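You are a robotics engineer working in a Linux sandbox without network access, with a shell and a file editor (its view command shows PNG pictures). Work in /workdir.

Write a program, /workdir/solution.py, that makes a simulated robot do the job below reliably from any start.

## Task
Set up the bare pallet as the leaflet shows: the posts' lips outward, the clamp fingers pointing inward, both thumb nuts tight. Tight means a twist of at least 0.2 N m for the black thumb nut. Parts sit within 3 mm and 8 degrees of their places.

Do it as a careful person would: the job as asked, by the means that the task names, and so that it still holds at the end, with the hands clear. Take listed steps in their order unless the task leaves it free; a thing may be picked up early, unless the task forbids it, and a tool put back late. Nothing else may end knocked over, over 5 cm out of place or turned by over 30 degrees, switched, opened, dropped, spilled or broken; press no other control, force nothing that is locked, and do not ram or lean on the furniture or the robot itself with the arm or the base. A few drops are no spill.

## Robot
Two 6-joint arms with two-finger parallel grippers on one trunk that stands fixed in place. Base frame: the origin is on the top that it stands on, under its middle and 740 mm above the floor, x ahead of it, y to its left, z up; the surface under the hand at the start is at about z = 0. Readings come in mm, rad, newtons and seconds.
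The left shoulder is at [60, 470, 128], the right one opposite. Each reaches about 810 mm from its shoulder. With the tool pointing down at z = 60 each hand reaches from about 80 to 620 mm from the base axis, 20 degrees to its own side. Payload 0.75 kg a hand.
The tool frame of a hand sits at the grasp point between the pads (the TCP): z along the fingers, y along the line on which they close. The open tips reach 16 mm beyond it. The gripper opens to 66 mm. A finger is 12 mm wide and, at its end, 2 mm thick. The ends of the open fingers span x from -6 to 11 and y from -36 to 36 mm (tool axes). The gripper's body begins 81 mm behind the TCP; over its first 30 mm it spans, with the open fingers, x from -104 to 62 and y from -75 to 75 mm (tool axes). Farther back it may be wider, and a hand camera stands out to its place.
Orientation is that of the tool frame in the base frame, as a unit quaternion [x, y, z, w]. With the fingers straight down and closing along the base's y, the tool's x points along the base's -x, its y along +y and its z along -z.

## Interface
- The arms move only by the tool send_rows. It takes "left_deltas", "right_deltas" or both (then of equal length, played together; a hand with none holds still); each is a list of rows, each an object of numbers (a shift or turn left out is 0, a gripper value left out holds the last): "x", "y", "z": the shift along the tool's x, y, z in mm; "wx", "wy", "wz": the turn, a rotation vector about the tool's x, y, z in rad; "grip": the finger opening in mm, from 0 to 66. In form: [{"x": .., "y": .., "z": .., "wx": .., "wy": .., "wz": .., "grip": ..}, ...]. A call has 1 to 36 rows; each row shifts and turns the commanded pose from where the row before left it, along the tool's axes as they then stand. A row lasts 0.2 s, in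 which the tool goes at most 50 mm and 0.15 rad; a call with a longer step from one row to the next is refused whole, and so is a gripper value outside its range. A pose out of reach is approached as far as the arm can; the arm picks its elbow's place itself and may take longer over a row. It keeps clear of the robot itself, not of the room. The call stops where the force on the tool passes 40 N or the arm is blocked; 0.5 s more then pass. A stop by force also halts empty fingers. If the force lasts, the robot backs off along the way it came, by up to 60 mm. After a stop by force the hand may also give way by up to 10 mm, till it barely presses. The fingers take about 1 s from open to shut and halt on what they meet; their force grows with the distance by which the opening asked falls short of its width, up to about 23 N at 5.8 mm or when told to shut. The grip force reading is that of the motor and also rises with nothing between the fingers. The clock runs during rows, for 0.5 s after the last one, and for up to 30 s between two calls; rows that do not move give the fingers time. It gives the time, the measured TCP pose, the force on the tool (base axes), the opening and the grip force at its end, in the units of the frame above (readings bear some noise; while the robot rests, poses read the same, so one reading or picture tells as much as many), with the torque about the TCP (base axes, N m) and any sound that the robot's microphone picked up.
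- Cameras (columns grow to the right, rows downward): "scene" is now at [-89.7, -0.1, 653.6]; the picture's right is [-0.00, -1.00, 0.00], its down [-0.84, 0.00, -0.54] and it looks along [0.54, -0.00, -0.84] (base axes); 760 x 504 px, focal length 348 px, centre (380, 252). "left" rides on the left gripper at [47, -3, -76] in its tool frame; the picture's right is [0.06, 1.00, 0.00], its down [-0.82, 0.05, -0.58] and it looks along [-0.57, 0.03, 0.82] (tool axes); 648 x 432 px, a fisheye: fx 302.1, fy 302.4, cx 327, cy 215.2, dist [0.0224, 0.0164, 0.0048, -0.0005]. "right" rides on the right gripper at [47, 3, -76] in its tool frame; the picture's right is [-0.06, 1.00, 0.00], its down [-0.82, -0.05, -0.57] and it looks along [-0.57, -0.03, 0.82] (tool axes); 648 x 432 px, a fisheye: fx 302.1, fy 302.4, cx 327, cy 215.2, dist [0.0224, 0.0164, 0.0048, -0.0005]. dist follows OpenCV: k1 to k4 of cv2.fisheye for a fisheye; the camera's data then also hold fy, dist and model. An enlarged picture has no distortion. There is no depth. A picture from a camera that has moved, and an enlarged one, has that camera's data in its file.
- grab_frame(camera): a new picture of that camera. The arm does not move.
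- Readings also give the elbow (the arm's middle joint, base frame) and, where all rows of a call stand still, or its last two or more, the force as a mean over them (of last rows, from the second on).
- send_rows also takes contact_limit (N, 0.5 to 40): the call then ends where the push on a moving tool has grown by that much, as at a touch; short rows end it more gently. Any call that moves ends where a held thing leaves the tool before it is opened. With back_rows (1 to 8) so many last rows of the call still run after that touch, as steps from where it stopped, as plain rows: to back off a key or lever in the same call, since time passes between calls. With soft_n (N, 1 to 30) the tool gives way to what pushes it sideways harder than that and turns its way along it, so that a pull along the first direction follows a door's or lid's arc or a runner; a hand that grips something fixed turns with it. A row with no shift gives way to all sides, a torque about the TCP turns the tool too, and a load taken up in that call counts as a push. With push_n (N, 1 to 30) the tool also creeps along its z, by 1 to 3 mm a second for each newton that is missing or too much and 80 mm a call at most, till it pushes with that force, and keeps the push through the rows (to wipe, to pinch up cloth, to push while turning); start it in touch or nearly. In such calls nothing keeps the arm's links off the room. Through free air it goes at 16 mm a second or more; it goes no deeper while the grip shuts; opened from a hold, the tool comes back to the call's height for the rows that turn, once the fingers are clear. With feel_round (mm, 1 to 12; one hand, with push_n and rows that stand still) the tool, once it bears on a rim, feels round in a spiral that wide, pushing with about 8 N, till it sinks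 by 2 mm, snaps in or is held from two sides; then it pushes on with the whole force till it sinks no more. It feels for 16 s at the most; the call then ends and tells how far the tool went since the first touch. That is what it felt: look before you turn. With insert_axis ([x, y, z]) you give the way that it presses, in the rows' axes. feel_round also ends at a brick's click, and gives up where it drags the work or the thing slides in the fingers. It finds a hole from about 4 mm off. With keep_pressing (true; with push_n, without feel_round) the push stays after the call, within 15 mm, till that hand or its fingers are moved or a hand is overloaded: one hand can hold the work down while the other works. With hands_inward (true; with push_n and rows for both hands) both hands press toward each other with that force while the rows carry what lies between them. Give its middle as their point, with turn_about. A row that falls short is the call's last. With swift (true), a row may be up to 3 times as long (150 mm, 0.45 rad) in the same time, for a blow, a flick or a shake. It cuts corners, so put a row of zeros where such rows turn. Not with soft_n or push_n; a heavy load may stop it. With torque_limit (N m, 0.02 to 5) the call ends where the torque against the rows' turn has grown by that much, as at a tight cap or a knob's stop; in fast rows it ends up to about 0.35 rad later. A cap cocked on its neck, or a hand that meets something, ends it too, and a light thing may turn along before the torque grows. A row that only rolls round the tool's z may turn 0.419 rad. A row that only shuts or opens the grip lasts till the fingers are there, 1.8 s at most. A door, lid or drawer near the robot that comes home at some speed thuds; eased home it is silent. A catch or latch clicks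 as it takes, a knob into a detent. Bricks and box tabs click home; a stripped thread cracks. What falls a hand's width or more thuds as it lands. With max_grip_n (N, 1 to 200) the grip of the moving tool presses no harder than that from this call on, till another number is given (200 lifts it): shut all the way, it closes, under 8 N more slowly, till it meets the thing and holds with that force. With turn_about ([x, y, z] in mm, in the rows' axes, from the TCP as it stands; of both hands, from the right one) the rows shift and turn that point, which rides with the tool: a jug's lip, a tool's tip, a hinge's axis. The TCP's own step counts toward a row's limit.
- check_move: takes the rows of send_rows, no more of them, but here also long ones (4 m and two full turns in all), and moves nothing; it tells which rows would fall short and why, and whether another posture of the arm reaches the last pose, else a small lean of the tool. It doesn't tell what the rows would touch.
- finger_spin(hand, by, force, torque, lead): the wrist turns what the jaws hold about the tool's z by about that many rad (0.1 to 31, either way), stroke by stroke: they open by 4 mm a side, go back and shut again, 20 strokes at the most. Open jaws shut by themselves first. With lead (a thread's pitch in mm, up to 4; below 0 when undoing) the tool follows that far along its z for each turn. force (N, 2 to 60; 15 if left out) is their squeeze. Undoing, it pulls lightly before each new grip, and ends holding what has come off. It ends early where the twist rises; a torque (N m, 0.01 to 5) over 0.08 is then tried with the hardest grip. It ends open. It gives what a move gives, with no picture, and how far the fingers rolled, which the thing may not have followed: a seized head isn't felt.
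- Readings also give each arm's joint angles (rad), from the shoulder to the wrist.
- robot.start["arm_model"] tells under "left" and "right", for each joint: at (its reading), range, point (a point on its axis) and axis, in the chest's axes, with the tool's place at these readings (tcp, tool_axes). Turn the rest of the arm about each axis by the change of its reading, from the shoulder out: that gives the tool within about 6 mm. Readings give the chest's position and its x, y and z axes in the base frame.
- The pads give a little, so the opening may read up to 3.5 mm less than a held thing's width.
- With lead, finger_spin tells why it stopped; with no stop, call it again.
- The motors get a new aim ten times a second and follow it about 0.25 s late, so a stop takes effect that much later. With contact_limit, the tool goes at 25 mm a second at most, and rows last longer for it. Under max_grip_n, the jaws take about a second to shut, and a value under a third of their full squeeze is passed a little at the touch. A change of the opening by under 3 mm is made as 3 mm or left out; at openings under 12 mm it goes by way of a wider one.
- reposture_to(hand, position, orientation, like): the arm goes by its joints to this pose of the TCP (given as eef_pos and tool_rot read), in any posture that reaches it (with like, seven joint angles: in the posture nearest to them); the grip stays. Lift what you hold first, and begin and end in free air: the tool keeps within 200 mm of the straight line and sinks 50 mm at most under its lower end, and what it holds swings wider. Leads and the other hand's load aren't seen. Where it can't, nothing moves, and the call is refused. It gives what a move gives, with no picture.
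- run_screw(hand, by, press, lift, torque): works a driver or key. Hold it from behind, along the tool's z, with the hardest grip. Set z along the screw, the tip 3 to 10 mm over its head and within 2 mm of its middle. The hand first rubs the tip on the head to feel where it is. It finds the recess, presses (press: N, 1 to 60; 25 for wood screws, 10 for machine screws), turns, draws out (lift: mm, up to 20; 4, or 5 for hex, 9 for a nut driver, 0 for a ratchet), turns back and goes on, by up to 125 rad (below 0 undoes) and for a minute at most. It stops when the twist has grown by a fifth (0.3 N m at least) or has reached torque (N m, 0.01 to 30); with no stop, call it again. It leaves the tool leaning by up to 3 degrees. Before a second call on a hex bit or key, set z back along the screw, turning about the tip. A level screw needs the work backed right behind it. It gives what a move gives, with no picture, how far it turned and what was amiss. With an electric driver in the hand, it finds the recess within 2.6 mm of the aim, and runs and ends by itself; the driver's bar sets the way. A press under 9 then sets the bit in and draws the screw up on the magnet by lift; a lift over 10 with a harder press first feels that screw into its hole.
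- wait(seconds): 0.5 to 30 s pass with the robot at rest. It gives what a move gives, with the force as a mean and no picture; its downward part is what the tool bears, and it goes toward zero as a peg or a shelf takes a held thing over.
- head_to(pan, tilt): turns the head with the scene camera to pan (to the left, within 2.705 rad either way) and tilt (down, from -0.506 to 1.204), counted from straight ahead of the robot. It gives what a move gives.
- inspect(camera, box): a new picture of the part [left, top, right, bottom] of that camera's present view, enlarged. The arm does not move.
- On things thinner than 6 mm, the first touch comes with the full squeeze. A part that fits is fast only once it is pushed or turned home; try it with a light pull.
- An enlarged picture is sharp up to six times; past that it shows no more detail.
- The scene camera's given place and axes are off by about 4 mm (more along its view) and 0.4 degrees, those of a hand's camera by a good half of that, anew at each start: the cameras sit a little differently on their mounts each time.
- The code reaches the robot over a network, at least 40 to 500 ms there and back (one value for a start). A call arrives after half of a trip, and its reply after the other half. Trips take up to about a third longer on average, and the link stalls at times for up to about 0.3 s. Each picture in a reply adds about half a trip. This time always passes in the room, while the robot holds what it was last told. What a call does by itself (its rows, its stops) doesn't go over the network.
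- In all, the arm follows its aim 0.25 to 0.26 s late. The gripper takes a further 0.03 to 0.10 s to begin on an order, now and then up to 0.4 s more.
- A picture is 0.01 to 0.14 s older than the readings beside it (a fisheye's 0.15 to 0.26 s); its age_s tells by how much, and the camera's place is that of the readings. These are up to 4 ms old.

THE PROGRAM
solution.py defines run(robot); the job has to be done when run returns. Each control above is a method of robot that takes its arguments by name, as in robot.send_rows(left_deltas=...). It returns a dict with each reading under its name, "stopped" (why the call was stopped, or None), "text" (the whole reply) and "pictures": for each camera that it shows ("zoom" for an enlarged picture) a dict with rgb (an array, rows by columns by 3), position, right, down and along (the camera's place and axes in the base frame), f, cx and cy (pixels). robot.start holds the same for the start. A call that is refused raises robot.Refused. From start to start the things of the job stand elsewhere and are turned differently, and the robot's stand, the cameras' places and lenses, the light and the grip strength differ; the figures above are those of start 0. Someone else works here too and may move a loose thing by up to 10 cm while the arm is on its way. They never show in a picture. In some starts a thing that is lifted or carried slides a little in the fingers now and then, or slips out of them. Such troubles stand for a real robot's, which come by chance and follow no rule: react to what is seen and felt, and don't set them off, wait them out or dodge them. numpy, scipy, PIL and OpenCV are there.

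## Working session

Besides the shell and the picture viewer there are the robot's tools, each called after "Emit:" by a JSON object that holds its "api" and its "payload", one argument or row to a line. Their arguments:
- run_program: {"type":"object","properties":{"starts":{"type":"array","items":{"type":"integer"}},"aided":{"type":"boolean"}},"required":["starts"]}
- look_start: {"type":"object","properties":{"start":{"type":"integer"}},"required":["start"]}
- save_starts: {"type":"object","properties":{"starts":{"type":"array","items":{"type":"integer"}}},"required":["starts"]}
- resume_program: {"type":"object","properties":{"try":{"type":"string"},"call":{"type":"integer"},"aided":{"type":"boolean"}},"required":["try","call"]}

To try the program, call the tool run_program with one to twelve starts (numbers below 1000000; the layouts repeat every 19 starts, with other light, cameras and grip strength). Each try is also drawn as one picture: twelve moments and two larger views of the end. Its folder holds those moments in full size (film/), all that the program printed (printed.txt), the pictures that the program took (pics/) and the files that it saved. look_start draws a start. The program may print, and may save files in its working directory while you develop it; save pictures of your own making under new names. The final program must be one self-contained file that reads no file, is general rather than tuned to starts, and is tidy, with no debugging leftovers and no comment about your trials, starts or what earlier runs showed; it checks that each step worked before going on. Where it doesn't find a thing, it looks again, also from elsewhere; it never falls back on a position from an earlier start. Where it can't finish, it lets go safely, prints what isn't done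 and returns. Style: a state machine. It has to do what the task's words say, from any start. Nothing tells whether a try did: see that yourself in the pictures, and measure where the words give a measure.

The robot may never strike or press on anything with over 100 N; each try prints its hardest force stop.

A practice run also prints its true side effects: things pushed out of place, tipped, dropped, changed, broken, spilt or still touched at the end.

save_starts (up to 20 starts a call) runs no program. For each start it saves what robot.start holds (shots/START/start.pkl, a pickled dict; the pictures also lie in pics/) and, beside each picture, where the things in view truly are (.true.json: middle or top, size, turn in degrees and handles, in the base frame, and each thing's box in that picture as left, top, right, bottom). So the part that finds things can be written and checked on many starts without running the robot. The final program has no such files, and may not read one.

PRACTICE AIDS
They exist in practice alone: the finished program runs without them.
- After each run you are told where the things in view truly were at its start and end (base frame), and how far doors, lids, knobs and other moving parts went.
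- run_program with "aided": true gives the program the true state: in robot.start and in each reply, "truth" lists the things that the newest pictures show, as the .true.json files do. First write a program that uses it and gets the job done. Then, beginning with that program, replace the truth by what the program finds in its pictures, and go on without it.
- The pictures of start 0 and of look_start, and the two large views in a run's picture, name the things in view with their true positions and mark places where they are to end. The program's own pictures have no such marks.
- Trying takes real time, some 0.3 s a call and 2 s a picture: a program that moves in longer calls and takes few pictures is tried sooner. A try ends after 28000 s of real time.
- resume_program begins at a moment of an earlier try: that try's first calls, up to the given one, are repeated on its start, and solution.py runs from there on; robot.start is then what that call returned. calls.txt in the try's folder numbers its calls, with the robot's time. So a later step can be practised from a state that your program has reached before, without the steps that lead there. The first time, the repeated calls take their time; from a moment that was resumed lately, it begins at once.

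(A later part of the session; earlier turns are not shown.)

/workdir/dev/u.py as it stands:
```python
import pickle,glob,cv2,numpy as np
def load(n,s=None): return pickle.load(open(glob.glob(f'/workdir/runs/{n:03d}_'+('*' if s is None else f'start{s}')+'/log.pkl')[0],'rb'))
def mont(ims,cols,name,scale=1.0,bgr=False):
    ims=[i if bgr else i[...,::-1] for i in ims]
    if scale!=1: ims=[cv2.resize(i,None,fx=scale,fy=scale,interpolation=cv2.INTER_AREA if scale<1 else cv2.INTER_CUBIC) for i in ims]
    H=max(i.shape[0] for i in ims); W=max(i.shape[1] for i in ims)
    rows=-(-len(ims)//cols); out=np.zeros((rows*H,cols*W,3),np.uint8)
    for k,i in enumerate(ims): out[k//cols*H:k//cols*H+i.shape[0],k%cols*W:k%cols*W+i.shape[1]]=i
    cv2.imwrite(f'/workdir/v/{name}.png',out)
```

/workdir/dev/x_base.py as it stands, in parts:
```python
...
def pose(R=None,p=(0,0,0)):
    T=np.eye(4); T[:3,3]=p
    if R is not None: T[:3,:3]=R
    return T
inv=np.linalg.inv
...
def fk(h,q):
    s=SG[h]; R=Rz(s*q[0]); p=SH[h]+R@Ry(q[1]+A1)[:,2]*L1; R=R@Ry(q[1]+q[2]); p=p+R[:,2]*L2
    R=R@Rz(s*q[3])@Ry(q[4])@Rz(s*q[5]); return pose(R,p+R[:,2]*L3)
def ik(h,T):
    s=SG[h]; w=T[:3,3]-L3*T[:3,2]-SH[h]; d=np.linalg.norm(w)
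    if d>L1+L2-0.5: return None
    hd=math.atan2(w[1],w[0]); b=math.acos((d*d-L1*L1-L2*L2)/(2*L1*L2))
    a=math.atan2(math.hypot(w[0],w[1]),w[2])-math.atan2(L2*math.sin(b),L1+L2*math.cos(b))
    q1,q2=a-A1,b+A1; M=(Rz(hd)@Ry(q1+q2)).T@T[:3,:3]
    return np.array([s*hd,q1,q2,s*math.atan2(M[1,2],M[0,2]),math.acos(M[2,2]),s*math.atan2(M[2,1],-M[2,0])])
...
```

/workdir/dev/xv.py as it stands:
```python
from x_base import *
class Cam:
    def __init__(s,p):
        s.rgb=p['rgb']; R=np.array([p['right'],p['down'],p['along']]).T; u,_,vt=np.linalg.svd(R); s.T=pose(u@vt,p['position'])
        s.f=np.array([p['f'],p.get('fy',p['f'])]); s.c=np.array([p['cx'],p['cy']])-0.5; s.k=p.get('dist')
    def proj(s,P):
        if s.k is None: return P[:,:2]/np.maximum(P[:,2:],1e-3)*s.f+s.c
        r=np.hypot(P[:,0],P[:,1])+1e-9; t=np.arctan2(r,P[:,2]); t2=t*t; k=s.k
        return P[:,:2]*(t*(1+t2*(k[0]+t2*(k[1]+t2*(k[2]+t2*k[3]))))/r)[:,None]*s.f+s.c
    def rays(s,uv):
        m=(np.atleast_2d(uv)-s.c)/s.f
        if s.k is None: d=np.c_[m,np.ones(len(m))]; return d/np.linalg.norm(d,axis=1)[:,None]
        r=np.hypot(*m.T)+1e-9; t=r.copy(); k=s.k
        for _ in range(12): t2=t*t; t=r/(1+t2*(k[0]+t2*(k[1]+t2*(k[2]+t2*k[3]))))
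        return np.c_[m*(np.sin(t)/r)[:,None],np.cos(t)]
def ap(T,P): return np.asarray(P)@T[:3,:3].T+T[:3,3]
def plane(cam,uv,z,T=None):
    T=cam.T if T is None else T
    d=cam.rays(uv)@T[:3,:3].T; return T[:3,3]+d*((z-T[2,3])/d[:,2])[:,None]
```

```bash
cd /workdir/dev; cat > a5.py <<'EOF'
from xv import *; from u import *
def tool(l):
    h=l['cam']; return pose(Rotation.from_quat(l['last'][h+'_tool_rot']).as_matrix(),l['last'][h+'_eef_pos'])
Cs={'left':[],'right':[]}
for s in range(19):
    d=pickle.load(open(f'../shots/{s}/start.pkl','rb'))
    for h in Cs:
        c=Cam(d['pictures'][h]); M=pose(Rotation.from_quat(d[h+'_tool_rot']).as_matrix(),d[h+'_eef_pos']); C=inv(M)@c.T; Cs[h].append(C)
C0={}
for h in Cs:
    A=np.array(Cs[h]); R=Rotation.from_matrix(A[:,:3,:3]); C0[h]=pose(R.mean().as_matrix(),A[:,:3,3].mean(0)); print(h,C0[h][:3,3],A[:,:3,3].std(0),np.degrees((R*R.mean().inv()).as_rotvec().std(0)))
pickle.dump(C0,open('C0.pkl','wb'))
res=[]
for s in range(19):
    d=pickle.load(open(f'../shots/{s}/start.pkl','rb'))
    for h in Cs:
        c=Cam(d['pictures'][h]); g=cv2.GaussianBlur(c.rgb.astype('f4').mean(2),(0,0),.7); up=cv2.resize(g,None,fx=4,fy=4,interpolation=cv2.INTER_CUBIC)
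        for side,(x0,x1) in((-1,(170,270)),(1,(385,485))):
            sub=up[130*4:260*4,x0*4:x1*4]; m=(sub<85).astype('u1'); n,lab,st,_=cv2.connectedComponentsWithStats(m); k=1+st[1:,4].argmax()
            P=np.argwhere(lab==k)[:,::-1]/4+[x0-.375,130-.375]
            A=P[np.argmax(P@[-side*.6,-1])]; B=P[np.argmax(P@[-side,.12])]
            r=c.rays([A,B])@C0[h][:3,:3].T; o=C0[h][:3,3]; X=o+r*((side*33-o[1])/r[:,1])[:,None]; Z=o+r*((16-o[2])/r[:,2])[:,None]
            res.append((side,*Z[0],*Z[1]))
res=np.array(res)
for side in(-1,1): print(side,np.median(res[res[:,0]==side],0),1.48*np.median(abs(res[res[:,0]==side]-np.median(res[res[:,0]==side],0)),0))
print('gap',np.median(res[1::2,2]-res[0::2,2]),np.median(res[1::2,5]-res[0::2,5]),np.percentile(res[1::2,2]-res[0::2,2],[10,90]))
L=load(5); ims=[]
for l in L:
    if l['cam']=='right' and l['tag'] in('grip66','grip26'):
        im=cv2.resize(np.clip(l['pic']['rgb'][130:,:330]*2.,0,255).astype('u1'),None,fx=2.3,fy=2.3,interpolation=cv2.INTER_CUBIC); ims.append(im)
mont(ims,2,'a')
EOF
python3 a5.py
```

```text
left [ 47.    -2.94 -75.97] [0.31 0.5  0.17] [0.07 0.06 0.07]
right [ 46.86   3.01 -74.25] [0.59 0.51 0.21] [0.07 0.06 0.06]
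-1 [ -1.     8.87 -33.2   16.    -1.06 -32.59  16.  ] [0.   1.38 1.98 0.   2.26 2.61 0.  ]
1 [ 1.    9.38 32.76 16.   -1.18 32.64 16.  ] [0.   1.97 3.35 0.   2.53 3.31 0.  ]
gap 65.44232605365454 64.80152362290065 [60.46 68.79]
```

View /workdir/v/a.png

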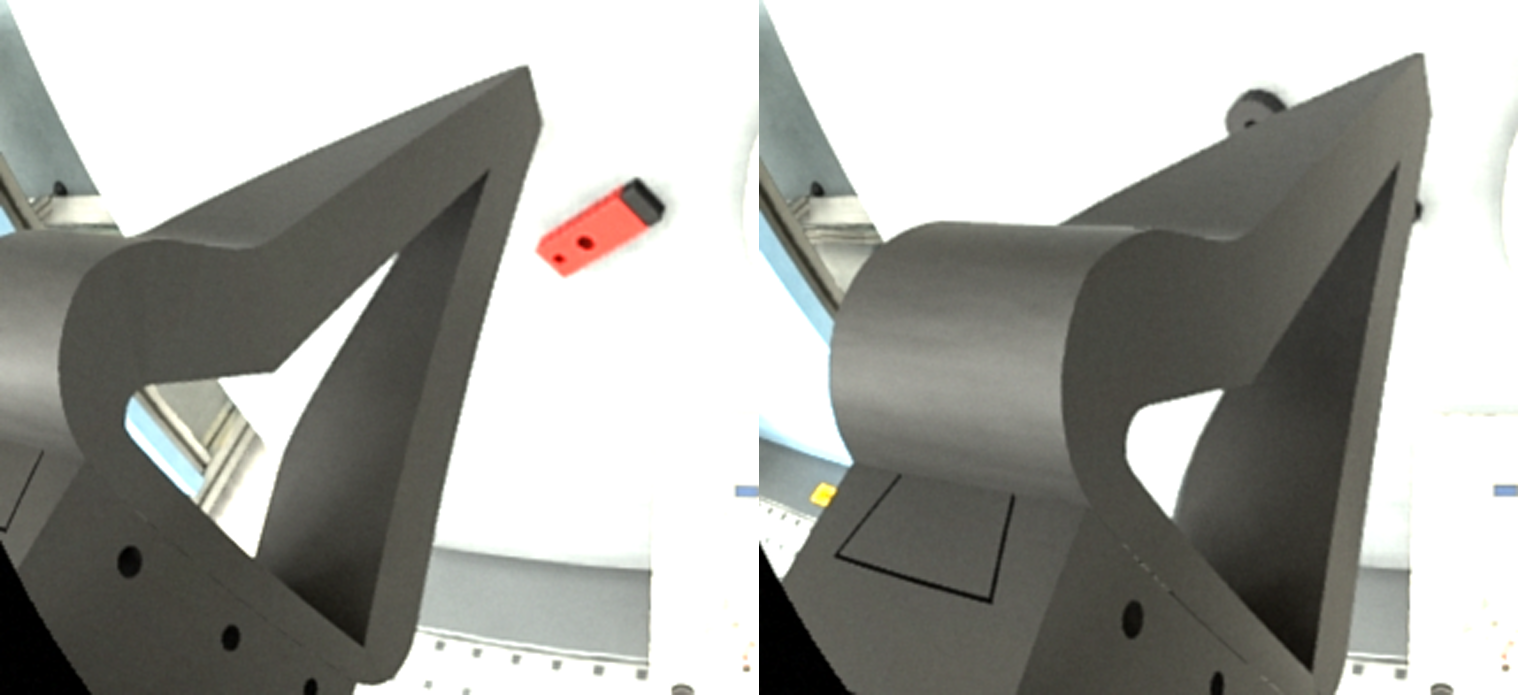

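```bash
cd /workdir/dev; cat > a6.py <<'EOF'
from xv import *; from u import *
from scipy.optimize import least_squares
C=pickle.load(open('C0.pkl','rb'))['right']
c=Cam([l for l in load(5) if l['cam']=='right'][0]['pic'])
def ray(uv): return (c.rays([uv])@C[:3,:3].T)[0]
o=C[:3,3]
def onplane(uv,y,o): r=ray(uv); return o+r*(y-o[1])/r[1]
f=lambda o:np.r_[[np.cross(np.array(P)-o,ray(uv)) for P,uv in(((9.2,-33,16),(229.1,158.7)),((-1.1,-33,16),(236.1,183.5)),((9.2,-13,16),(288.7,153.5)),((-1.1,-13,16),(292.2,178.7)))]].ravel()
o=least_squares(f,o).x; print(o,f(o))
for uv in((113,237.4),(71.7,234.3),(39,248),(26,286.5),(37,330),(189,367),(178,417),(210,275)): print(uv,onplane(uv,-33,o))
for uv in((213.5,233.5),(174,230),(141.7,247),(131.7,295)): print(uv,onplane(uv,-13,o))
def tri(a,b):
    r=least_squares(lambda P:np.r_[np.cross(P-o,ray(a)),np.cross(P+[0,20,0]-o,ray(b))],[0,-33,0.]); return r.x,r.fun
print(tri((113,237.4),(213.5,233.5)),tri((37,330),(143,350)))
for z,uv in((-50,(78.7,226)),(-55,(39.6,256)),(-30,(129.6,227.4)),(-40,(129.6,227.4)),(-10,(200,191))):
    r=ray(uv); print(z,o+r*(z-o[2])/r[2])
# side view from the scene camera
L=load(5)
for i,pts in((24,[(605,278),(605,293),(478,220),(465,240),(440,232),(440,287),(470,319),(384,216),(432,216),(335,425),(392,500),(310,430)]),(26,[(602,268),(602,280),(492,215),(455,224),(452,210),(412,208),(480,298),(550,238)])):
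    l=L[i]; cam=Cam(l['pic']); M=pose(Rotation.from_quat(l['last']['left_tool_rot']).as_matrix(),l['last']['left_eef_pos']); T=inv(M)@cam.T
    ax,val=(1,33) if i==24 else (0,5)
    for uv in pts:
        r=(cam.rays([uv])@T[:3,:3].T)[0]; print(i,uv,(T[:3,3]+r*(val-T[ax,3])/r[ax]).round(),(T[:3,3]+r*(0-T[ax,3])/r[ax]).round())
EOF
python3 a6.py
```

```text
[ 47.19   1.76 -74.42] [ 0.34 -0.36  0.   -0.04  0.18  0.05 -0.11 -0.32 -0.1  -0.16  0.51 -0.  ]
(113, 237.4) [ 23.52 -33.   -43.93]
(71.7, 234.3) [ 29.27 -33.   -50.45]
(39, 248) [ 31.39 -33.   -55.77]
(26, 286.5) [ 29.42 -33.   -60.16]
(37, 330) [ 24.84 -33.   -62.76]
(189, 367) [-12.67 -33.   -46.22]
(178, 417) [-13.98 -33.   -57.95]
(210, 275) [ -8.09 -33.   -21.04]
(213.5, 233.5) [ 26.42 -13.   -47.51]
(174, 230) [ 32.42 -13.   -54.56]
(141.7, 247) [ 34.5  -13.   -59.36]
(131.7, 295) [ 32.87 -13.   -62.73]
(array([ 20.93, -36.87, -40.49]), array([ 0.02, -0.05, -0.03, -0.01,  0.06,  0.02])) (array([ 20.01, -40.5 , -60.25]), array([-0.,  0.,  0.,  0., -0., -0.]))
-50 [ 30.23 -31.25 -50.  ]
-55 [ 29.41 -35.54 -55.  ]
-30 [ 15.29 -42.42 -30.  ]
-40 [ 22.47 -32.48 -40.  ]
-10 [ 11.58 -33.45 -10.  ]
24 (605, 278) [19. 33. 12.] [46.  0. 13.]
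24 (605, 293) [ 9. 33. 12.] [35. -0. 13.]
24 (478, 220) [ 62.  33. -61.] [ 92.   0. -66.]
24 (465, 240) [ 46.  33. -67.] [ 76.   0. -73.]
24 (440, 232) [ 52.  33. -82.] [ 82.   0. -89.]
24 (440, 287) [ 12.  33. -78.] [ 39.   0. -85.]
24 (470, 319) [ -9.  33. -60.] [ 15.   0. -65.]
24 (384, 216) [  64.   33. -115.] [  95.    0. -125.]
24 (432, 216) [ 65.  33. -87.] [ 95.   0. -95.]
24 (335, 425) [ -74.   33. -122.] [ -56.    0. -133.]
24 (392, 500) [-115.   33.  -90.] [-99.   0. -97.]
24 (310, 430) [ -77.   33. -134.] [ -59.   -0. -146.]
26 (602, 268) [  5. -50.  12.] [  0. -54.  12.]
26 (602, 280) [  5. -40.  12.] [ -0. -44.  12.]
26 (492, 215) [  5. -92. -56.] [ -0. -97. -56.]
26 (455, 224) [  5. -85. -78.] [  0. -89. -79.]
26 (452, 210) [  5. -96. -81.] [  -0. -101.  -82.]
26 (412, 208) [   5.  -98. -106.] [   0. -103. -107.]
26 (480, 298) [  5. -27. -59.] [  0. -31. -60.]
26 (550, 238) [  5. -73. -19.] [  0. -78. -19.]
```

```bash
mkdir -p /workdir/src && cd /workdir/src; cat > p0_head.py <<'EOF'
"""Sets up the fixture pallet as its leaflet shows.

The pallet is the reference for everything: the head camera and both arms are calibrated
against its outline and holes, and parts are located by fitting their shapes to edges in the
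pictures. A state machine (class Job) takes each part through find, plan, pick, fit and check.
Lengths are in mm and angles in rad; poses are 4 x 4 matrices in the base frame.
"""
import math
from dataclasses import dataclass, field
from enum import Enum, auto

import cv2
import numpy as np
from scipy.spatial.transform import Rotation

DEG = math.pi / 180
UP = np.array([0.0, 0.0, 1.0])
norm = np.linalg.norm
inv = np.linalg.inv


# ------------------------------------------------------------------ poses

def rot(vector):
    return Rotation.from_rotvec(np.array(vector, float)).as_matrix()


def rotvec(matrix):
    return Rotation.from_matrix(matrix).as_rotvec()


def rot_x(a):
    c, s = math.cos(a), math.sin(a)
    return np.array([[1.0, 0, 0], [0, c, -s], [0, s, c]])


def rot_y(a):
    c, s = math.cos(a), math.sin(a)
    return np.array([[c, 0, s], [0, 1.0, 0], [-s, 0, c]])


def rot_z(a):
    c, s = math.cos(a), math.sin(a)
    return np.array([[c, -s, 0], [s, c, 0], [0, 0, 1.0]])


def pose(rotation=None, place=(0, 0, 0)):
    T = np.eye(4)
    T[:3, 3] = place
    if rotation is not None:
        T[:3, :3] = rotation
    return T


def apply(T, points):
    return np.asarray(points, float) @ T[:3, :3].T + T[:3, 3]


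def shifted(T, by):
    return pose(T[:3, :3], T[:3, 3] + by)


def lifted(T, height):
    return shifted(T, UP * height)


def displaced(T, twist, pivot):
    """T turned by twist[:3] about the pivot, then shifted by twist[3:]."""
    R = rot(twist[:3])
    return pose(R @ T[:3, :3], R @ (T[:3, 3] - pivot) + pivot + twist[3:])


def twist_between(A, B, pivot):
    """The twist about the pivot that takes pose A to pose B."""
    D = B @ inv(A)
    return np.r_[rotvec(D[:3, :3]), apply(D, pivot) - pivot]


def unit(v):
    return v / (norm(v, axis=-1, keepdims=True) + 1e-12)


def angle_between(a, b):
    return math.acos(np.clip(unit(a) @ unit(b), -1, 1))


def wrapped(a):
    return (a + math.pi) % (2 * math.pi) - math.pi


def spread(turn, shift):
    """Covariance of a twist from standard deviations (one number or three for each half)."""
    return np.diag(np.r_[np.broadcast_to(turn, 3), np.broadcast_to(shift, 3)] ** 2.0)


EOF
cat > p1_shapes.py <<'EOF'
# ------------------------------------------------------------------ shapes

GREY = np.full(3, 1 / 3)
CONTRAST = {                      # weights of R, G, B under which a material stands out
    'blue': np.array([-0.8, -0.2, 1.0]), 'green': np.array([-0.8, 1.3, -0.5]),
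    'red': np.array([0.8, -0.4, -0.4]), 'brass': np.array([0.8, 0.2, -1.0]),
    'black': -GREY, 'slate': -GREY, 'white': GREY, 'metal': None}
COLOURS = ('blue', 'green', 'red', 'brass')


def along(a, b, step):
    """Evenly spaced points on a straight edge, and its direction."""
    n = max(1, round(norm(b - a) / step))
    return a + np.outer((np.arange(n) + 0.5) / n, b - a), np.tile(unit(b - a), (n, 1))


def ring(radius, z, centre=(0, 0), sides=40):
    a = np.arange(sides) * 2 * math.pi / sides
    return np.c_[centre[0] + radius * np.cos(a), centre[1] + radius * np.sin(a), np.full(sides, z)]


def oblong(x0, x1, y0, y1, z):
    return np.array([[x0, y0, z], [x1, y0, z], [x1, y1, z], [x0, y1, z]], float)


class Solid:
    """A convex piece between two anticlockwise outlines, with samples of its edges."""

    def __init__(self, low, high, material, step=2.0):
        self.material, self.corners, self.count = material, np.vstack([low, high]), len(low)
        sides = unit(np.cross(np.roll(low, -1, 0) - low, high - low))
        self.normals = np.vstack([sides, UP, -UP])
        self.offsets = np.r_[(sides * low).sum(1), high[0, 2], -low[0, 2]]
        self.middle = self.corners.mean(0)
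        self.radius = norm(self.corners - self.middle, axis=1).max()
        self.round = self.count > 8
        rows = []
        for i in range(self.count):
            j = (i + 1) % self.count
            for a, b, other, sharp in ((low[i], low[j], -UP, 1), (high[i], high[j], UP, 1),
                                       (low[i], high[i], sides[i - 1], not self.round)):
                points, tangents = along(a, b, step)
                rows.append(np.c_[points, tangents, np.tile(np.r_[sides[i], other, sharp], (len(points), 1))])
        self.samples = np.vstack(rows)

    def crossed(self, eye, points, grow=0.0):
        """Where the rays from the eye through the points enter this piece (1 at the point; else inf)."""
        rays = points - eye
        entry = np.full(len(points), np.inf)
        near = norm(np.cross(unit(rays), self.middle - eye), axis=1) < self.radius + 2 * abs(grow)
        if near.any():
            slope = rays[near] @ self.normals.T
            slope[abs(slope) < 1e-9] = 1e-9
            at = (self.offsets + grow - self.normals @ eye) / slope
            first = np.where(slope < 0, at, 0).max(1)
            last = np.where(slope > 0, at, np.inf).min(1)
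            entry[near] = np.where(first < last, first, np.inf)
        return entry

    def distance(self, points):
        """About how far the points lie outside the piece (negative inside)."""
        depth = points @ self.normals.T - self.offsets
        if self.round:
            depth = np.c_[depth[:, :-2].max(1), depth[:, -2:]]
        return norm(np.maximum(depth, 0), axis=1) + np.minimum(depth.max(1), 0)


def box(x0, x1, y0, y1, z0, z1, material, step=2.0):
    return Solid(oblong(x0, x1, y0, y1, z0), oblong(x0, x1, y0, y1, z1), material, step)


def drum(radius, z0, z1, material, top=None, centre=(0, 0)):
    return Solid(ring(radius, z0, centre), ring(top or radius, z1, centre), material)


def mark(outline, facing=1, dark_inside=True, step=2.0):
    """Samples of a flat light-to-dark edge: point, tangent, way to the dark side, face normal."""
    rows = []
    for a, b in zip(outline, np.roll(outline, -1, 0)):
        points, tangents = along(a, b, step)
        dark = np.cross(UP, tangents) * (1 if dark_inside else -1)
        rows.append(np.c_[points, tangents, dark, np.tile(UP * facing, (len(points), 1))])
    return np.vstack(rows)


def bore(radius, z, facing=1, centre=(0, 0)):
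    return mark(ring(radius, z, centre, 20), facing)


@dataclass
class Edges:
    """Edge samples in a shape's frame, as seen from one place."""
    points: np.ndarray
    tangents: np.ndarray
    outward: np.ndarray
    weights: np.ndarray           # colour weights under which the picture steps at the edge
    signed: np.ndarray            # whether it must step down going outward
    faint: np.ndarray             # whether the step may be too weak to show

    def __getitem__(self, keep):
        return Edges(*(a[keep] for a in vars(self).values()))

    def __len__(self):
        return len(self.points)


class Shape:
    """Convex pieces and flat marks. Edges of the pieces are used only if they are 'outlined'."""

    def __init__(self, solids, marks=(), outlined=True):
        self.solids, self.outlined = solids, outlined
        self.marks = np.vstack(marks) if len(marks) else np.zeros((0, 12))
        self.corners = np.vstack([s.corners for s in solids])
        self.middle = (self.corners.min(0) + self.corners.max(0)) / 2
        self.radius = norm(self.corners - self.middle, axis=1).max()

    def distance(self, points):
        return np.min([s.distance(points) for s in self.solids], 0)

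    def edges(self, eye):
        m = self.marks[((eye - self.marks[:, :3]) * self.marks[:, 9:]).sum(1) > 0]
        for solid in self.solids:
            m = m[solid.crossed(eye, m[:, :3] + 0.3 * m[:, 9:], 0.05) > 1]
        n = len(m)
        groups = [(m[:, :3], m[:, 3:6], m[:, 6:9], np.tile(GREY, (n, 1)), np.ones(n, bool), np.zeros(n, bool))]
        if self.outlined:
            groups += [self._edges_of(solid, eye) for solid in self.solids]
        return Edges(*(np.concatenate(column) for column in zip(*groups)))

    def _edges_of(self, solid, eye):
        s = solid.samples
        sight = unit(eye - s[:, :3])
        one, two = (sight * s[:, 6:9]).sum(1) > 0, (sight * s[:, 9:12]).sum(1) > 0
        keep = (one != two) | (one & (s[:, 12] > 0))
        s, contour, sight = s[keep], (one != two)[keep], sight[keep]
        points, tangents = s[:, :3], s[:, 3:6]
        across = unit(np.cross(tangents, sight))
        outward = across * np.sign((across * (s[:, 6:9] + s[:, 9:12])).sum(1) + 1e-9)[:, None]
        own = CONTRAST[solid.material]
        signed = contour & (own is not None)
        weights = np.where(signed[:, None], GREY if own is None else own, GREY)
        seen = np.ones(len(s), bool)
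        for other in self.solids:
            if other is solid:
                continue
            gap = (other.crossed(eye, points, -0.05) - 1) * norm(eye - points, axis=1)
            seen &= gap > -0.05
            backed = contour & np.isfinite(other.crossed(eye, points + 0.8 * outward))
            if other.material == solid.material or solid.material == 'metal':
                signed[backed], weights[backed] = False, GREY
            if other.material == solid.material or solid.round:
                inner = other.distance(points + 0.4 * unit(s[:, 6:9] + s[:, 9:12])) < 0.36
                seen &= ~(inner & ~contour)
            if solid.material == 'black' and other.material == 'red':
                weights[backed] = -CONTRAST['red']
        return tuple(a[seen] for a in (points, tangents, outward, weights, signed, ~signed))


def post(height, material):
    return Shape([box(-7, 7, -7, 7, -14, 0, material), box(-13, 13, -13, 13, 0, height, material),
                  box(5, 13, -13, 13, height, height + 14, material)])


PALLET_TOP = 32.0
STUD_TOP, GUIDE_TOP = 62.0, 52.0
STUD_V, GUIDE_V = 60.0, 80.0


def pallet_shape():
    """Origin on the top between the studs, x toward the round end."""
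    arc = np.linspace(-math.pi / 2, math.pi / 2, 25)
    outline = np.vstack([[[-145, 90, 0], [-145, -90, 0]], np.c_[135 + 90 * np.cos(arc), 90 * np.sin(arc), 0 * arc]])
    solids = [Solid(outline - [0, 0, PALLET_TOP], outline, 'white', 50)]
    marks = [mark(outline, dark_inside=False, step=6), mark(oblong(160.3, 200, -9.9, 9.9, 0), step=4)]
    marks += [bore(6.13, 0, centre=(u, 0)) for u in (-55, 65)]
    for side in (-1, 1):
        solids += [drum(4, 0, STUD_TOP, 'metal', centre=(0, side * STUD_V)),
                   drum(2.5, 0, GUIDE_TOP, 'metal', centre=(0, side * GUIDE_V))]
        marks += [bore(4.08, 0, centre=(u, side * 58)) for u in (-60, 60)]
        marks += [mark(oblong(u - 7.3, u + 7.3, side * 52 - 7.3, side * 52 + 7.3, 0), step=2.5) for u in (-120, 115)]
    return Shape(solids, marks, outlined=False)


def finger_shape(side, opening):
    """One gripper finger in the tool frame."""
    def section(x0, x1, inner, outer, z):
        return oblong(x0, x1, *sorted((side * (opening / 2 + inner), side * (opening / 2 + outer))), z)
    return [Solid(section(-13, 22, 4, 24, -43), section(-1.1, 9.2, 0, 2, 16), 'black', 50),
            Solid(section(-15, 30, 6, 32, -64), section(-13, 27, 4, 30, -44), 'black', 50),
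            Solid(section(-15, 16, 7, 32, -81), section(-15, 30, 6, 32, -64), 'black', 50)]


SHAPES = {
    'rest pad': Shape([drum(6, -16, 0, 'metal'), drum(14, 0, 20, 'metal'), drum(13.5, 20, 26, 'black')]),
    'locating pin': Shape([drum(4, -16, 0, 'brass'), drum(7.5, 0, 26, 'brass'), drum(4, 26, 42, 'brass'),
                           drum(4, 42, 48, 'brass', top=1.8)]),
    'tall post': post(46, 'blue'),
    'short post': post(28, 'green'),
    'spacer sleeve': Shape([drum(10, 0, 36, 'metal')], [bore(4.4, 36), bore(4.4, 0, -1)]),
    'clamp finger': Shape([box(-28, 33, -11, 11, 0, 12, 'red'), box(33, 41, -11, 11, 0, 12, 'black')],
                          [bore(r, z, f, (x, 0)) for r, x in ((4.4, 0), (3.2, -20)) for z, f in ((12, 1), (0, -1))]),
    'thumb nut': Shape([drum(14, 0, 15, 'black')], [bore(4.1, 15), bore(4.1, 0, -1)]),
}
PALLET = pallet_shape()


EOF
cat > p2_vision.py <<'EOF'
# ------------------------------------------------------------------ fitting shapes to pictures

class View:
    """A picture with its lens; 'pose' is the best estimate of the camera's pose."""

    def __init__(self, picture):
        self.rgb = picture['rgb']
        u, _, vt = np.linalg.svd(np.array([picture['right'], picture['down'], picture['along']]).T)
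        self.read = pose(u @ vt, picture['position'])
        self.pose = self.read
        self.focal = np.array([picture['f'], picture.get('fy', picture['f'])])
        self.centre = np.array([picture['cx'], picture['cy']]) - 0.5
        self.bend = picture.get('dist')
        self.size = np.array(self.rgb.shape[1::-1])
        self.image = cv2.GaussianBlur(self.rgb.astype(np.float32), (0, 0), 0.8)
        self.blockers = []        # (shape, pose) of the robot's own parts in the picture
        self._slopes = None

    @property
    def eye(self):
        return self.pose[:3, 3]

    def _bent(self, angle):
        a2, k = angle * angle, self.bend
        return 1 + a2 * (k[0] + a2 * (k[1] + a2 * (k[2] + a2 * k[3])))

    def project(self, points):
        p = (np.atleast_2d(points) - self.eye) @ self.pose[:3, :3]
        if self.bend is None:
            return p[:, :2] / np.maximum(p[:, 2:], 1e-3) * self.focal + self.centre
        r = norm(p[:, :2], axis=1) + 1e-9
        angle = np.minimum(np.arctan2(r, p[:, 2]), 1.5)
        return p[:, :2] * (angle * self._bent(angle) / r)[:, None] * self.focal + self.centre

    def rays(self, pixels):
        m = (np.atleast_2d(pixels) - self.centre) / self.focal
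        if self.bend is None:
            return unit(np.c_[m, np.ones(len(m))]) @ self.pose[:3, :3].T
        r = norm(m, axis=1) + 1e-9
        angle = r
        for _ in range(10):
            angle = r / self._bent(angle)
        return np.c_[m * (np.sin(angle) / r)[:, None], np.cos(angle)] @ self.pose[:3, :3].T

    def at_height(self, pixels, z):
        rays = self.rays(pixels)
        return self.eye + rays * ((z - self.eye[2]) / np.minimum(rays[:, 2], -1e-3))[:, None]

    def shows(self, pixels, margin=3):
        inside = ((pixels >= margin) & (pixels < self.size - 1 - margin)).all(-1)
        return inside if self.bend is None else inside & (norm(pixels - self.centre, axis=-1) < 335)

    def scale(self, point):
        """Pixels to a mm at that point."""
        return self.focal[0] / norm(point - self.eye)

    def colours(self, pixels):
        pixels = pixels.astype(np.float32)
        return cv2.remap(self.image, pixels[..., 0], pixels[..., 1], cv2.INTER_CUBIC, borderMode=cv2.BORDER_REPLICATE)

    @property
    def slopes(self):
        if self._slopes is None:
            smooth = cv2.GaussianBlur(self.image, (0, 0), 1.3)
            self._slopes = np.concatenate([cv2.Sobel(smooth, cv2.CV_32F, *d) / 8 for d in ((1, 0), (0, 1))], 2)
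        return self._slopes


@dataclass
class Fit:
    pose: np.ndarray
    information: np.ndarray       # about the twist round the pivot, from the pictures alone
    share: float                  # of the clear edges that should show, the share that does
    faint_share: float            # the same for the faint edges
    count: int                    # samples that lie on an edge in the picture


def visible_edges(shape, T, view, others=()):
    """The shape's edges that the view should show past the other (shape, pose) pairs."""
    edges = shape.edges(apply(inv(T), view.eye))
    points = apply(T, edges.points)
    keep = view.shows(view.project(points))
    dark = edges.signed & (edges.weights.sum(1) < -0.5) | edges.faint
    for other, U in (*others, *view.blockers):
        back = inv(U)
        eye, local = apply(back, view.eye), apply(back, points)
        if not (norm(np.cross(unit(local - eye), other.middle - eye), axis=1) < other.radius + 2).any():
            continue
        for solid in other.solids:
            if solid.material == 'white':
                keep &= (solid.crossed(eye, local, -1.0) > 1)
                continue
            entry = solid.crossed(eye, local, 0.6)
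            keep &= (entry > 1) & ~(dark & np.isfinite(entry) & (solid.material == 'black'))
    return edges[keep]


def outline_in(view, T, edges):
    """Pixels of the edge samples, and the outward normals in the picture."""
    pixels = view.project(apply(T, edges.points))
    tangents = unit(view.project(apply(T, edges.points + 0.2 * edges.tangents)) - pixels)
    normals = np.c_[-tangents[:, 1], tangents[:, 0]]
    outward = view.project(apply(T, edges.points + 0.2 * edges.outward)) - pixels
    return pixels, normals * np.where((normals * outward).sum(1) < 0, -1, 1)[:, None]


def find_steps(view, pixels, normals, edges, reach):
    """How far along each normal the picture steps as that edge should, and whether it does."""
    way = np.arange(-reach - 1.0, reach + 1.01, 0.5)
    profile = (view.colours(pixels[:, None] + way[None, :, None] * normals[:, None]) * edges.weights[:, None]).sum(2)
    step = profile[:, :-2] - profile[:, 2:]
    step = np.where(edges.signed[:, None], step, abs(step))
    way = way[1:-1]
    peak = np.zeros(step.shape, bool)
    peak[:, 1:-1] = (step[:, 1:-1] >= step[:, :-2]) & (step[:, 1:-1] > step[:, 2:])
    rank = np.sqrt(np.maximum(step, 0)) * peak * np.exp(-0.5 * (way / reach) ** 2)
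    best, row = rank.argmax(1).clip(1, len(way) - 2), np.arange(len(pixels))
    before, at, after = (step[row, best + k] for k in (-1, 0, 1))
    offset = way[best] + 0.25 * (before - after) / np.minimum(before - 2 * at + after, -1e-6)
    return offset, np.where(peak[row, best], at, 0)


def pixel_motion(view, points, pivot):
    """How the points' pixels move with a twist about the pivot (n x 2 x 6)."""
    base = view.project(points)
    by_shift = np.stack([(view.project(points + 0.05 * e) - base) / 0.05 for e in np.eye(3)], 2)
    by_turn = np.cross((points - pivot)[:, None], by_shift)
    return np.concatenate([by_turn, by_shift], 2)


def best_shift(view, T, edges, reach, stride=1.5):
    """The shift in pixels at which the edges agree best with the picture, and how well (0 to 1)."""
    if len(edges) < 8:
        return np.zeros(2), 0.0
    edges = edges[::max(1, len(edges) // 110)]
    pixels, normals = outline_in(view, T, edges)
    way = np.arange(-math.ceil(reach / stride), math.ceil(reach / stride) + 1) * stride
    shifts = np.stack(np.meshgrid(way, way), -1).reshape(-1, 2)
    shifts = shifts[norm(shifts, axis=1) <= reach + stride / 2]
    at = np.rint(pixels[:, None] + shifts).astype(int).clip(0, view.size - 1)
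    weights = np.c_[edges.weights * normals[:, :1], edges.weights * normals[:, 1:]].astype(np.float32)
    step = -np.einsum('nsk,nk->ns', view.slopes[at[..., 1], at[..., 0]], weights)
    step = np.where(edges.signed[:, None], step, abs(step))
    worth = np.where(edges.faint, 0.5, 1.0)
    score = worth @ (np.maximum(step, 0) / (abs(step) + np.where(edges.faint, 2.0, 4.0)[:, None])) / worth.sum()
    return shifts[score.argmax()], float(score.max())


def slid(view, T, edges, shift, pivot, covariance):
    """The likeliest pose whose outline lies by that shift from the outline at T."""
    J = pixel_motion(view, apply(T, edges.points.mean(0, keepdims=True)), pivot)[0]
    return displaced(T, covariance @ J.T @ np.linalg.solve(J @ covariance @ J.T + 0.1 * np.eye(2), shift), pivot)


def fit_shape(shape, views, expected, covariance, start=None, others=(), pivot=None, reach=5.0):
    """Fits the shape's pose to the edges in the views, given an expected pose and its spread."""
    T = expected if start is None else start
    pivot = apply(expected, shape.middle) if pivot is None else pivot
    prior = inv(covariance)
    information, tally = np.zeros((6, 6)), np.zeros((2, 2))
    reaches = [r for r in (12.0, 8.0, 5.0, 3.5) if r <= reach] + [2.5, 2.0, 1.5]
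    for index, r in enumerate(reaches):
        if index % 2 == 0:
            visible = [visible_edges(shape, T, view, others) for view in views]
        rows, offsets, trust, tally = [], [], [], np.zeros((2, 2))
        for view, edges in zip(views, visible):
            if not len(edges):
                continue
            pixels, normals = outline_in(view, T, edges)
            offset, step = find_steps(view, pixels, normals, edges, r)
            found = step > np.where(edges.faint, 2.5, 3.5)
            for faint in (0, 1):
                kind = edges.faint == faint
                tally[faint] += (found & kind & (abs(offset) < 1.2)).sum(), kind.sum()
            J = np.einsum('ni,nij->nj', normals, pixel_motion(view, apply(T, edges.points), pivot))
            rows.append(J[found])
            offsets.append(offset[found])
            trust.append((np.minimum(step / 10, 1) * np.where(edges.faint, 0.5, 1.0))[found])
        if not rows:
            break
        J, offset, trust = np.vstack(rows), np.concatenate(offsets), np.concatenate(trust)
        away, change = twist_between(expected, T, pivot), np.zeros(6)
        for _ in range(4):
            weight = trust / (1 + ((offset - J @ change) / (0.3 * r)) ** 2)
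            information = J.T @ (J * weight[:, None])
            change = np.linalg.solve(information + prior, J.T @ (weight * offset) - prior @ away)
        T = displaced(T, change, pivot)
    shares = tally[:, 0] / np.maximum(tally[:, 1], 1)
    return Fit(T, information, shares[0], shares[1], int(tally[:, 0].sum()))


def search_shape(shape, view, expected, covariance, reach, turns=(0.0,), others=(), pivot=None):
    """Like fit_shape, but first tries shifts of up to 'reach' pixels and turns about the vertical."""
    pivot = apply(expected, shape.middle) if pivot is None else pivot
    best, start = -1.0, expected
    for turn in turns:
        T = displaced(expected, np.r_[0, 0, turn, 0, 0, 0], pivot)
        edges = visible_edges(shape, T, view, others)
        shift, score = best_shift(view, T, edges, reach)
        if score > max(best, 0):
            best, start = score, slid(view, T, edges, shift, pivot, covariance)
    return fit_shape(shape, [view], expected, covariance, start, others, pivot)


EOF
cd ../dev; cat > lib.py <<'EOF'
import glob as _g
for _f in sorted(_g.glob('/workdir/src/p[0-9]*.py')): exec(compile(open(_f).read(),_f,'exec'),globals())
from u import *
np.set_printoptions(precision=2, suppress=True, linewidth=170)
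def overlay(view,items,scale=3,pad=12,crop=True,others=(),gain=1.0,size=None):
    E=[(visible_edges(s,T,view,others),T) for s,T in items]; P=[view.project(apply(T,e.points)) if len(e) else np.zeros((0,2)) for e,T in E]
    A=np.vstack(P)
    lo,hi=np.zeros(2,int),view.size
    if crop and len(A): lo=np.maximum(A.min(0)-pad,0).astype(int); hi=np.minimum(A.max(0)+pad,view.size).astype(int)
    if size: scale=size/max(hi-lo)
    im=cv2.resize(np.clip(view.rgb[lo[1]:hi[1],lo[0]:hi[0]]*gain,0,255).astype('u1'),None,fx=scale,fy=scale,interpolation=cv2.INTER_CUBIC)
    for (e,T),p in zip(E,P):
        for q,f in zip((p-lo+.5)*scale-.5,e.faint): cv2.circle(im,(int(q[0]*16),int(q[1]*16)),14,(0,255,255) if f else (255,0,255),-1,cv2.LINE_AA,4)
    return im
EOF
cat > a7.py <<'EOF'
from lib import *
import time
PAL={0:(390,10),6:(340,-40),10:(390,10),13:(390,10)}
out={}
for s,(px,py) in PAL.items():
    W=pose(rot_z(-np.pi/2),(px,py+40,PALLET_TOP))
    for l in load(6,s):
        if l['tag'] not in('cal','part','tip66'): continue
        h=l['cam']; v=View(l['pic']); M=pose(Rotation.from_quat(l['last'][h+'_tool_rot']).as_matrix(),l['last'][h+'_eef_pos'])
        v.blockers=[(Shape(finger_shape(1,72)+finger_shape(-1,72)),M)]
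        t0=time.time(); piv=M[:3,3]
        f=search_shape(PALLET,v,W,spread(3*DEG,5),30,np.arange(-6,6.1,2)*DEG,pivot=piv)
        f=fit_shape(PALLET,[v],W,spread(3*DEG,5),f.pose,pivot=piv,reach=8)
        tw=twist_between(f.pose,W,piv); sd=np.sqrt(np.diag(inv(f.information+inv(spread(3*DEG,5)))))
        if s==6: print(h,l['tag'],M[:3,3].round(),'%.2f %d'%(f.share,f.count),tw[:3]/DEG,tw[3:],'sd',(sd[:3]/DEG).max().round(2),sd[3:].max().round(2),'%.2fs'%(time.time()-t0))
        out.setdefault((s,h),[]).append((v.read,M,tw,f.information,f.share,f.count))
pickle.dump(out,open('a7.pkl','wb'))
EOF
python3 a7.py
```

```text
left cal [347. 382. 198.] 1.00 406 [ 1.95 -2.42 -2.48] [ 3.09 -2.65 -0.82] sd 0.16 0.81 0.12s
left cal [299. 100. 169.] 1.00 326 [ 0.22 -2.65 -2.52] [ 2.39 -3.56 -1.57] sd 0.16 0.4 0.11s
left cal [359.  40. 171.] 1.00 309 [ 0.26 -2.93 -1.96] [ 1.24 -7.88 -1.55] sd 0.17 0.49 0.11s
left cal [382.  98. 161.] 0.99 307 [ 0.27 -2.82 -2.28] [-1.51 -6.2  -1.63] sd 0.17 0.38 0.11s
left cal [343. -58. 175.] 1.00 146 [ 0.31 -3.8  -1.18] [-0.66 -5.91 -0.72] sd 0.22 0.8 0.12s
left cal [341.  40. 170.] 0.94 160 [-0.02 -2.65 -2.09] [-0.37 -3.4  -1.74] sd 0.3 0.86 0.14s
left cal [202. 121. 146.] 0.98 208 [-0.33 -2.46 -2.82] [ 2.73 -4.03 -1.98] sd 0.18 0.76 0.14s
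left cal [201. 299. 150.] 0.99 395 [ 0.58 -2.7  -2.76] [ 4.69 -4.05 -0.99] sd 0.13 0.94 0.12s
left cal [450. 296. 168.] 1.00 127 [ 0.93 -1.81 -3.39] [ 2.42 -6.63 -1.86] sd 0.45 2.16 0.12s
left tip66 [331. 380. 197.] 1.00 114 [ 1.91 -2.35 -2.21] [ 1.65  0.91 -0.28] sd 0.39 2.67 0.10s
left part [464. 146. 127.] 1.00 105 [ 1.13 -2.48 -2.4 ] [ 3.69 -4.52 -1.08] sd 0.47 1.01 0.10s
left part [470. 352. 128.] 1.00 35 [ 1.85 -2.49 -2.63] [ 2.06 -1.97 -1.07] sd 1.16 4.03 0.06s
left part [184.  71. 128.] 0.95 314 [-0.45 -2.57 -2.78] [ 1.45 -7.37 -1.97] sd 0.11 0.45 0.13s
left part [256. 323. 128.] 0.78 129 [ 1.16 -2.5  -2.87] [ 4.35 -2.4  -0.64] sd 0.35 2.3 0.11s
right cal [ 347. -381.  200.] 1.00 401 [-2.94 -2.    1.6 ] [ 0.65  1.59 -1.3 ] sd 0.17 0.82 0.11s
right cal [ 298. -102.  173.] 0.99 330 [-0.32 -2.87  1.67] [ 0.61  5.74 -2.06] sd 0.15 0.4 0.12s
right cal [359. -39. 172.] 0.98 262 [-1.01 -2.92  1.01] [-1.46  7.11 -2.35] sd 0.18 0.51 0.11s
right cal [381. -98. 163.] 0.99 295 [-1.16 -3.42  1.39] [-1.65  5.19 -2.16] sd 0.15 0.37 0.14s
right cal [342.  59. 174.] 1.00 102 [-0.9  -3.02  1.13] [-3.64  7.36 -2.46] sd 0.48 1.45 0.09s
right cal [340. -40. 172.] 0.96 208 [-0.09 -3.21  1.14] [-1.01  5.06 -2.15] sd 0.26 0.76 0.11s
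right cal [ 201. -120.  146.] 0.96 234 [ 0.31 -2.61  2.05] [ 1.42  6.28 -2.05] sd 0.15 0.66 0.12s
right cal [ 200. -301.  150.] 0.96 384 [-1.12 -2.56  1.9 ] [ 3.23  4.91 -0.78] sd 0.13 0.78 0.12s
right cal [ 448. -301.  171.] 0.99 167 [-1.79 -2.32  2.21] [ 0.98  5.05 -1.  ] sd 0.31 1.42 0.14s
right tip66 [ 330. -378.  199.] 0.99 150 [-2.17 -1.88  1.49] [ 1.75 -0.19 -1.3 ] sd 0.29 1.88 0.12s
right part [ 404. -285.  130.] 1.00 94 [-1.78 -2.11  2.09] [ 1.61  2.48 -1.91] sd 0.4 1.97 0.10s
```

```bash
cd /workdir/dev; cat > a8.py <<'EOF'
from lib import *
import x_base as xb
D=pickle.load(open('a7.pkl','rb'))
def jac(h,q):
    T=xb.fk(h,q); return np.stack([twist_between(T,xb.fk(h,q+1e-5*e),T[:3,3])/1e-5 for e in np.eye(6)],1)
def feats(h,M,cfg):
    q=xb.ik(h,M); J=jac(h,q); R=M[:3,:3]; p=M[:3,3]; F=[];S=[]
    def add(cols,sd):
        cols=np.array(cols).reshape(6,-1); F.append(cols); S.extend(np.broadcast_to(sd,cols.shape[1]))
    add(J,cfg['joint']*DEG)
    add(np.vstack([R,0*R]),cfg['mr']*DEG); add(np.vstack([0*R,R]),3.)
    add(np.vstack([0*R,np.eye(3)]),cfg['bt']); add(np.vstack([np.eye(3),np.cross(np.eye(3),p-[350,0,30]).T]),cfg['br']*DEG)
    if cfg['sag']:
        w=p-199.7*R[:,2]
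        for j in(1,2,3,4):
            tau=-(J[5,j]-(100 if j>2 else 130)*np.cross(J[:3,j],R[:,2])[2])/(400 if j<3 else 100)
            add(J[:,j]*tau,cfg['sag']*DEG)
    if cfg['gain']: add(J*(q-[.8,.4,1.1,0,1.5,0])*[1,1,1,1,1,.3],cfg['gain']*DEG)
    if cfg['turn']: add(np.vstack([np.eye(3),0*R]),cfg['turn']*DEG)
    return np.hstack(F),np.array(S),J
def evalu(cfg,show=False):
    ll=0; E=[]; pars=[]
    for (s,h),S in D.items():
        H=[];y=[];N=[]
        for read,M,tw,I,sh,c in S:
            F,sd,J=feats(h,M,cfg); H.append(F); y.append(tw); N.append(inv(I*4+inv(spread(5*DEG,20)))+J@J.T*cfg['qn']**2+spread(cfg['nr']*DEG,cfg['nt']))
        n=len(H); Hh=np.vstack(H); K=Hh@np.diag(sd**2)@Hh.T
        for i in range(n): K[6*i:6*i+6,6*i:6*i+6]+=N[i]
        Y=np.concatenate(y); ll+=-.5*Y@np.linalg.solve(K,Y)-.5*np.linalg.slogdet(K)[1]
        pars.append(sd**2*(Hh.T@np.linalg.solve(K,Y)))
        Ki=inv(K); a=Ki@Y
        for i in range(n):
            if S[i][5]>200: e=np.linalg.solve(Ki[6*i:6*i+6,6*i:6*i+6],a[6*i:6*i+6]); E.append(np.r_[e[:3]/DEG,e[3:]])
    if show:
        for k,p in zip(D,pars): print(k,p[:6]/DEG,p[6:9]/DEG,p[9:15],p[15:]/DEG)
    return ll,np.sqrt((np.array(E)**2).mean(0))
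base=dict(joint=1.5,mr=.3,bt=3,br=.3,sag=1,gain=.5,turn=0,qn=.0003,nr=.03,nt=.15)
print(evalu(base,True))
for k,vs in dict(joint=(.7,3),mr=(1,2),bt=(1.5,),br=(.05,1),sag=(0,.3,2),gain=(0,.2,1),turn=(.5,2),qn=(.0001,.0006),nr=(.06,),nt=(.3,)).items():
    for v in vs: print(k,v,evalu({**base,k:v}))
EOF
python3 a8.py
```

```text
(0, 'left') [-0.37  0.43  0.94  0.46  0.57 -1.36] [0.05 0.25 0.05] [ 4.76  1.27 -0.1   2.65 -1.74  1.16] [ 0.01 -0.13 -0.11 -0.4  -0.74 -0.14 -0.32 -0.03  0.13 -0.17 -0.25 -0.26 -0.12]
(0, 'right') [-0.06 -0.22  0.36 -0.87  2.33  0.25] [-0.03 -0.1   0.01] [-1.17 -1.24  1.97  4.91  3.41 -1.92] [-0.17  0.14  0.23 -0.02 -0.53 -0.15 -0.11  0.12 -0.2  -0.29 -0.07 -0.29 -0.03]
(6, 'left') [ 0.82  0.16  0.67 -2.08 -2.11 -1.56] [-0.13  0.15  0.06] [-2.23  1.23 -1.67 -2.28 -0.63 -1.43] [ 0.28 -0.14  0.19 -0.25 -0.02 -0.08 -0.38 -0.05 -0.01 -0.15  0.07 -0.18 -0.04]
(6, 'right') [ 1.14  0.06  0.55 -2.79 -1.55 -0.47] [-0.19  0.42 -0.02] [-1.33 -0.02  0.56 -3.07  1.39 -1.45] [-0.22 -0.04 -0.28 -0.1  -0.46  0.03  0.    0.03 -0.15 -0.18  0.23 -0.   -0.01]
(10, 'left') [-0.59  0.04 -0.25  0.84  3.49 -2.48] [ 0.03 -0.32  0.1 ] [-4.21  1.43  0.64  6.44 -1.56 -3.24] [ 0.08  0.   -0.43 -0.05 -0.05 -0.05 -0.15 -0.02 -0.11 -0.17 -0.08 -0.12 -0.02]
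(10, 'right') [ 0.05  0.23 -0.4   0.44 -0.34 -2.83] [ 0.16  0.03 -0.11] [-1.05 -3.18 -0.77 -2.81 -1.34 -1.31] [-0.06  0.09 -0.16 -0.16 -0.21 -0.15 -0.05 -0.01 -0.14 -0.23 -0.1  -0.09  0.03]
(13, 'left') [ 0.01  0.4  -0.41 -0.01  0.1   2.54] [-0.1  -0.06 -0.1 ] [-2.87  2.    0.03  0.88 -0.11  0.23] [-0.03 -0.31 -0.07 -0.09  0.41 -0.26 -0.54 -0.08  0.02 -0.11 -0.29 -0.24 -0.04]
(13, 'right') [ 1.46 -0.43  0.24 -4.11 -0.42 -0.56] [-0.14  0.18 -0.02] [-0.06  1.25 -1.08  5.4   7.59  8.3 ] [ 0.2  -1.12  0.12  0.33  2.12 -1.13 -2.41 -0.42 -1.07 -1.07 -0.44 -1.   -0.14]
(np.float64(538.4786897949405), array([0.15, 0.13, 0.1 , 0.53, 0.44, 0.42]))
joint 0.7 (np.float64(504.9222443495854), array([0.15, 0.13, 0.1 , 0.53, 0.44, 0.42]))
joint 3 (np.float64(520.9427418426026), array([0.15, 0.13, 0.1 , 0.53, 0.44, 0.42]))
mr 1 (np.float64(522.2854359723897), array([0.15, 0.13, 0.1 , 0.53, 0.44, 0.42]))
mr 2 (np.float64(510.8181172502775), array([0.15, 0.13, 0.1 , 0.53, 0.44, 0.42]))
bt 1.5 (np.float64(512.7129315871687), array([0.13, 0.12, 0.11, 0.52, 0.45, 0.4 ]))
br 0.05 (np.float64(418.91989208251357), array([0.11, 0.11, 0.11, 0.57, 0.54, 0.4 ]))
br 1 (np.float64(524.7009015372681), array([0.17, 0.14, 0.1 , 0.54, 0.43, 0.43]))
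sag 0 (np.float64(525.4853320461963), array([0.15, 0.12, 0.11, 0.46, 0.38, 0.43]))
sag 0.3 (np.float64(537.5511040334173), array([0.15, 0.12, 0.1 , 0.49, 0.4 , 0.42]))
sag 2 (np.float64(525.6184179831986), array([0.15, 0.13, 0.1 , 0.55, 0.46, 0.42]))
gain 0 (np.float64(417.84404366420404), array([0.17, 0.13, 0.08, 0.44, 0.58, 0.42]))
gain 0.2 (np.float64(544.1481930853166), array([0.15, 0.12, 0.1 , 0.48, 0.4 , 0.4 ]))
gain 1 (np.float64(518.0902119623838), array([0.15, 0.13, 0.1 , 0.55, 0.46, 0.43]))
turn 0.5 (np.float64(577.0509358467002), array([0.14, 0.15, 0.09, 0.53, 0.51, 0.34]))
turn 2 (np.float64(550.4680070370325), array([0.14, 0.15, 0.09, 0.53, 0.53, 0.33]))
qn 0.0001 (np.float64(264.41737225326415), array([0.16, 0.14, 0.1 , 0.56, 0.41, 0.47]))
qn 0.0006 (np.float64(895.9771520196575), array([0.13, 0.11, 0.12, 0.49, 0.53, 0.37]))
nr 0.06 (np.float64(859.3940927463375), array([0.14, 0.13, 0.11, 0.44, 0.43, 0.34]))
nt 0.3 (np.float64(842.6797131102755), array([0.13, 0.11, 0.11, 0.49, 0.51, 0.4 ]))
```

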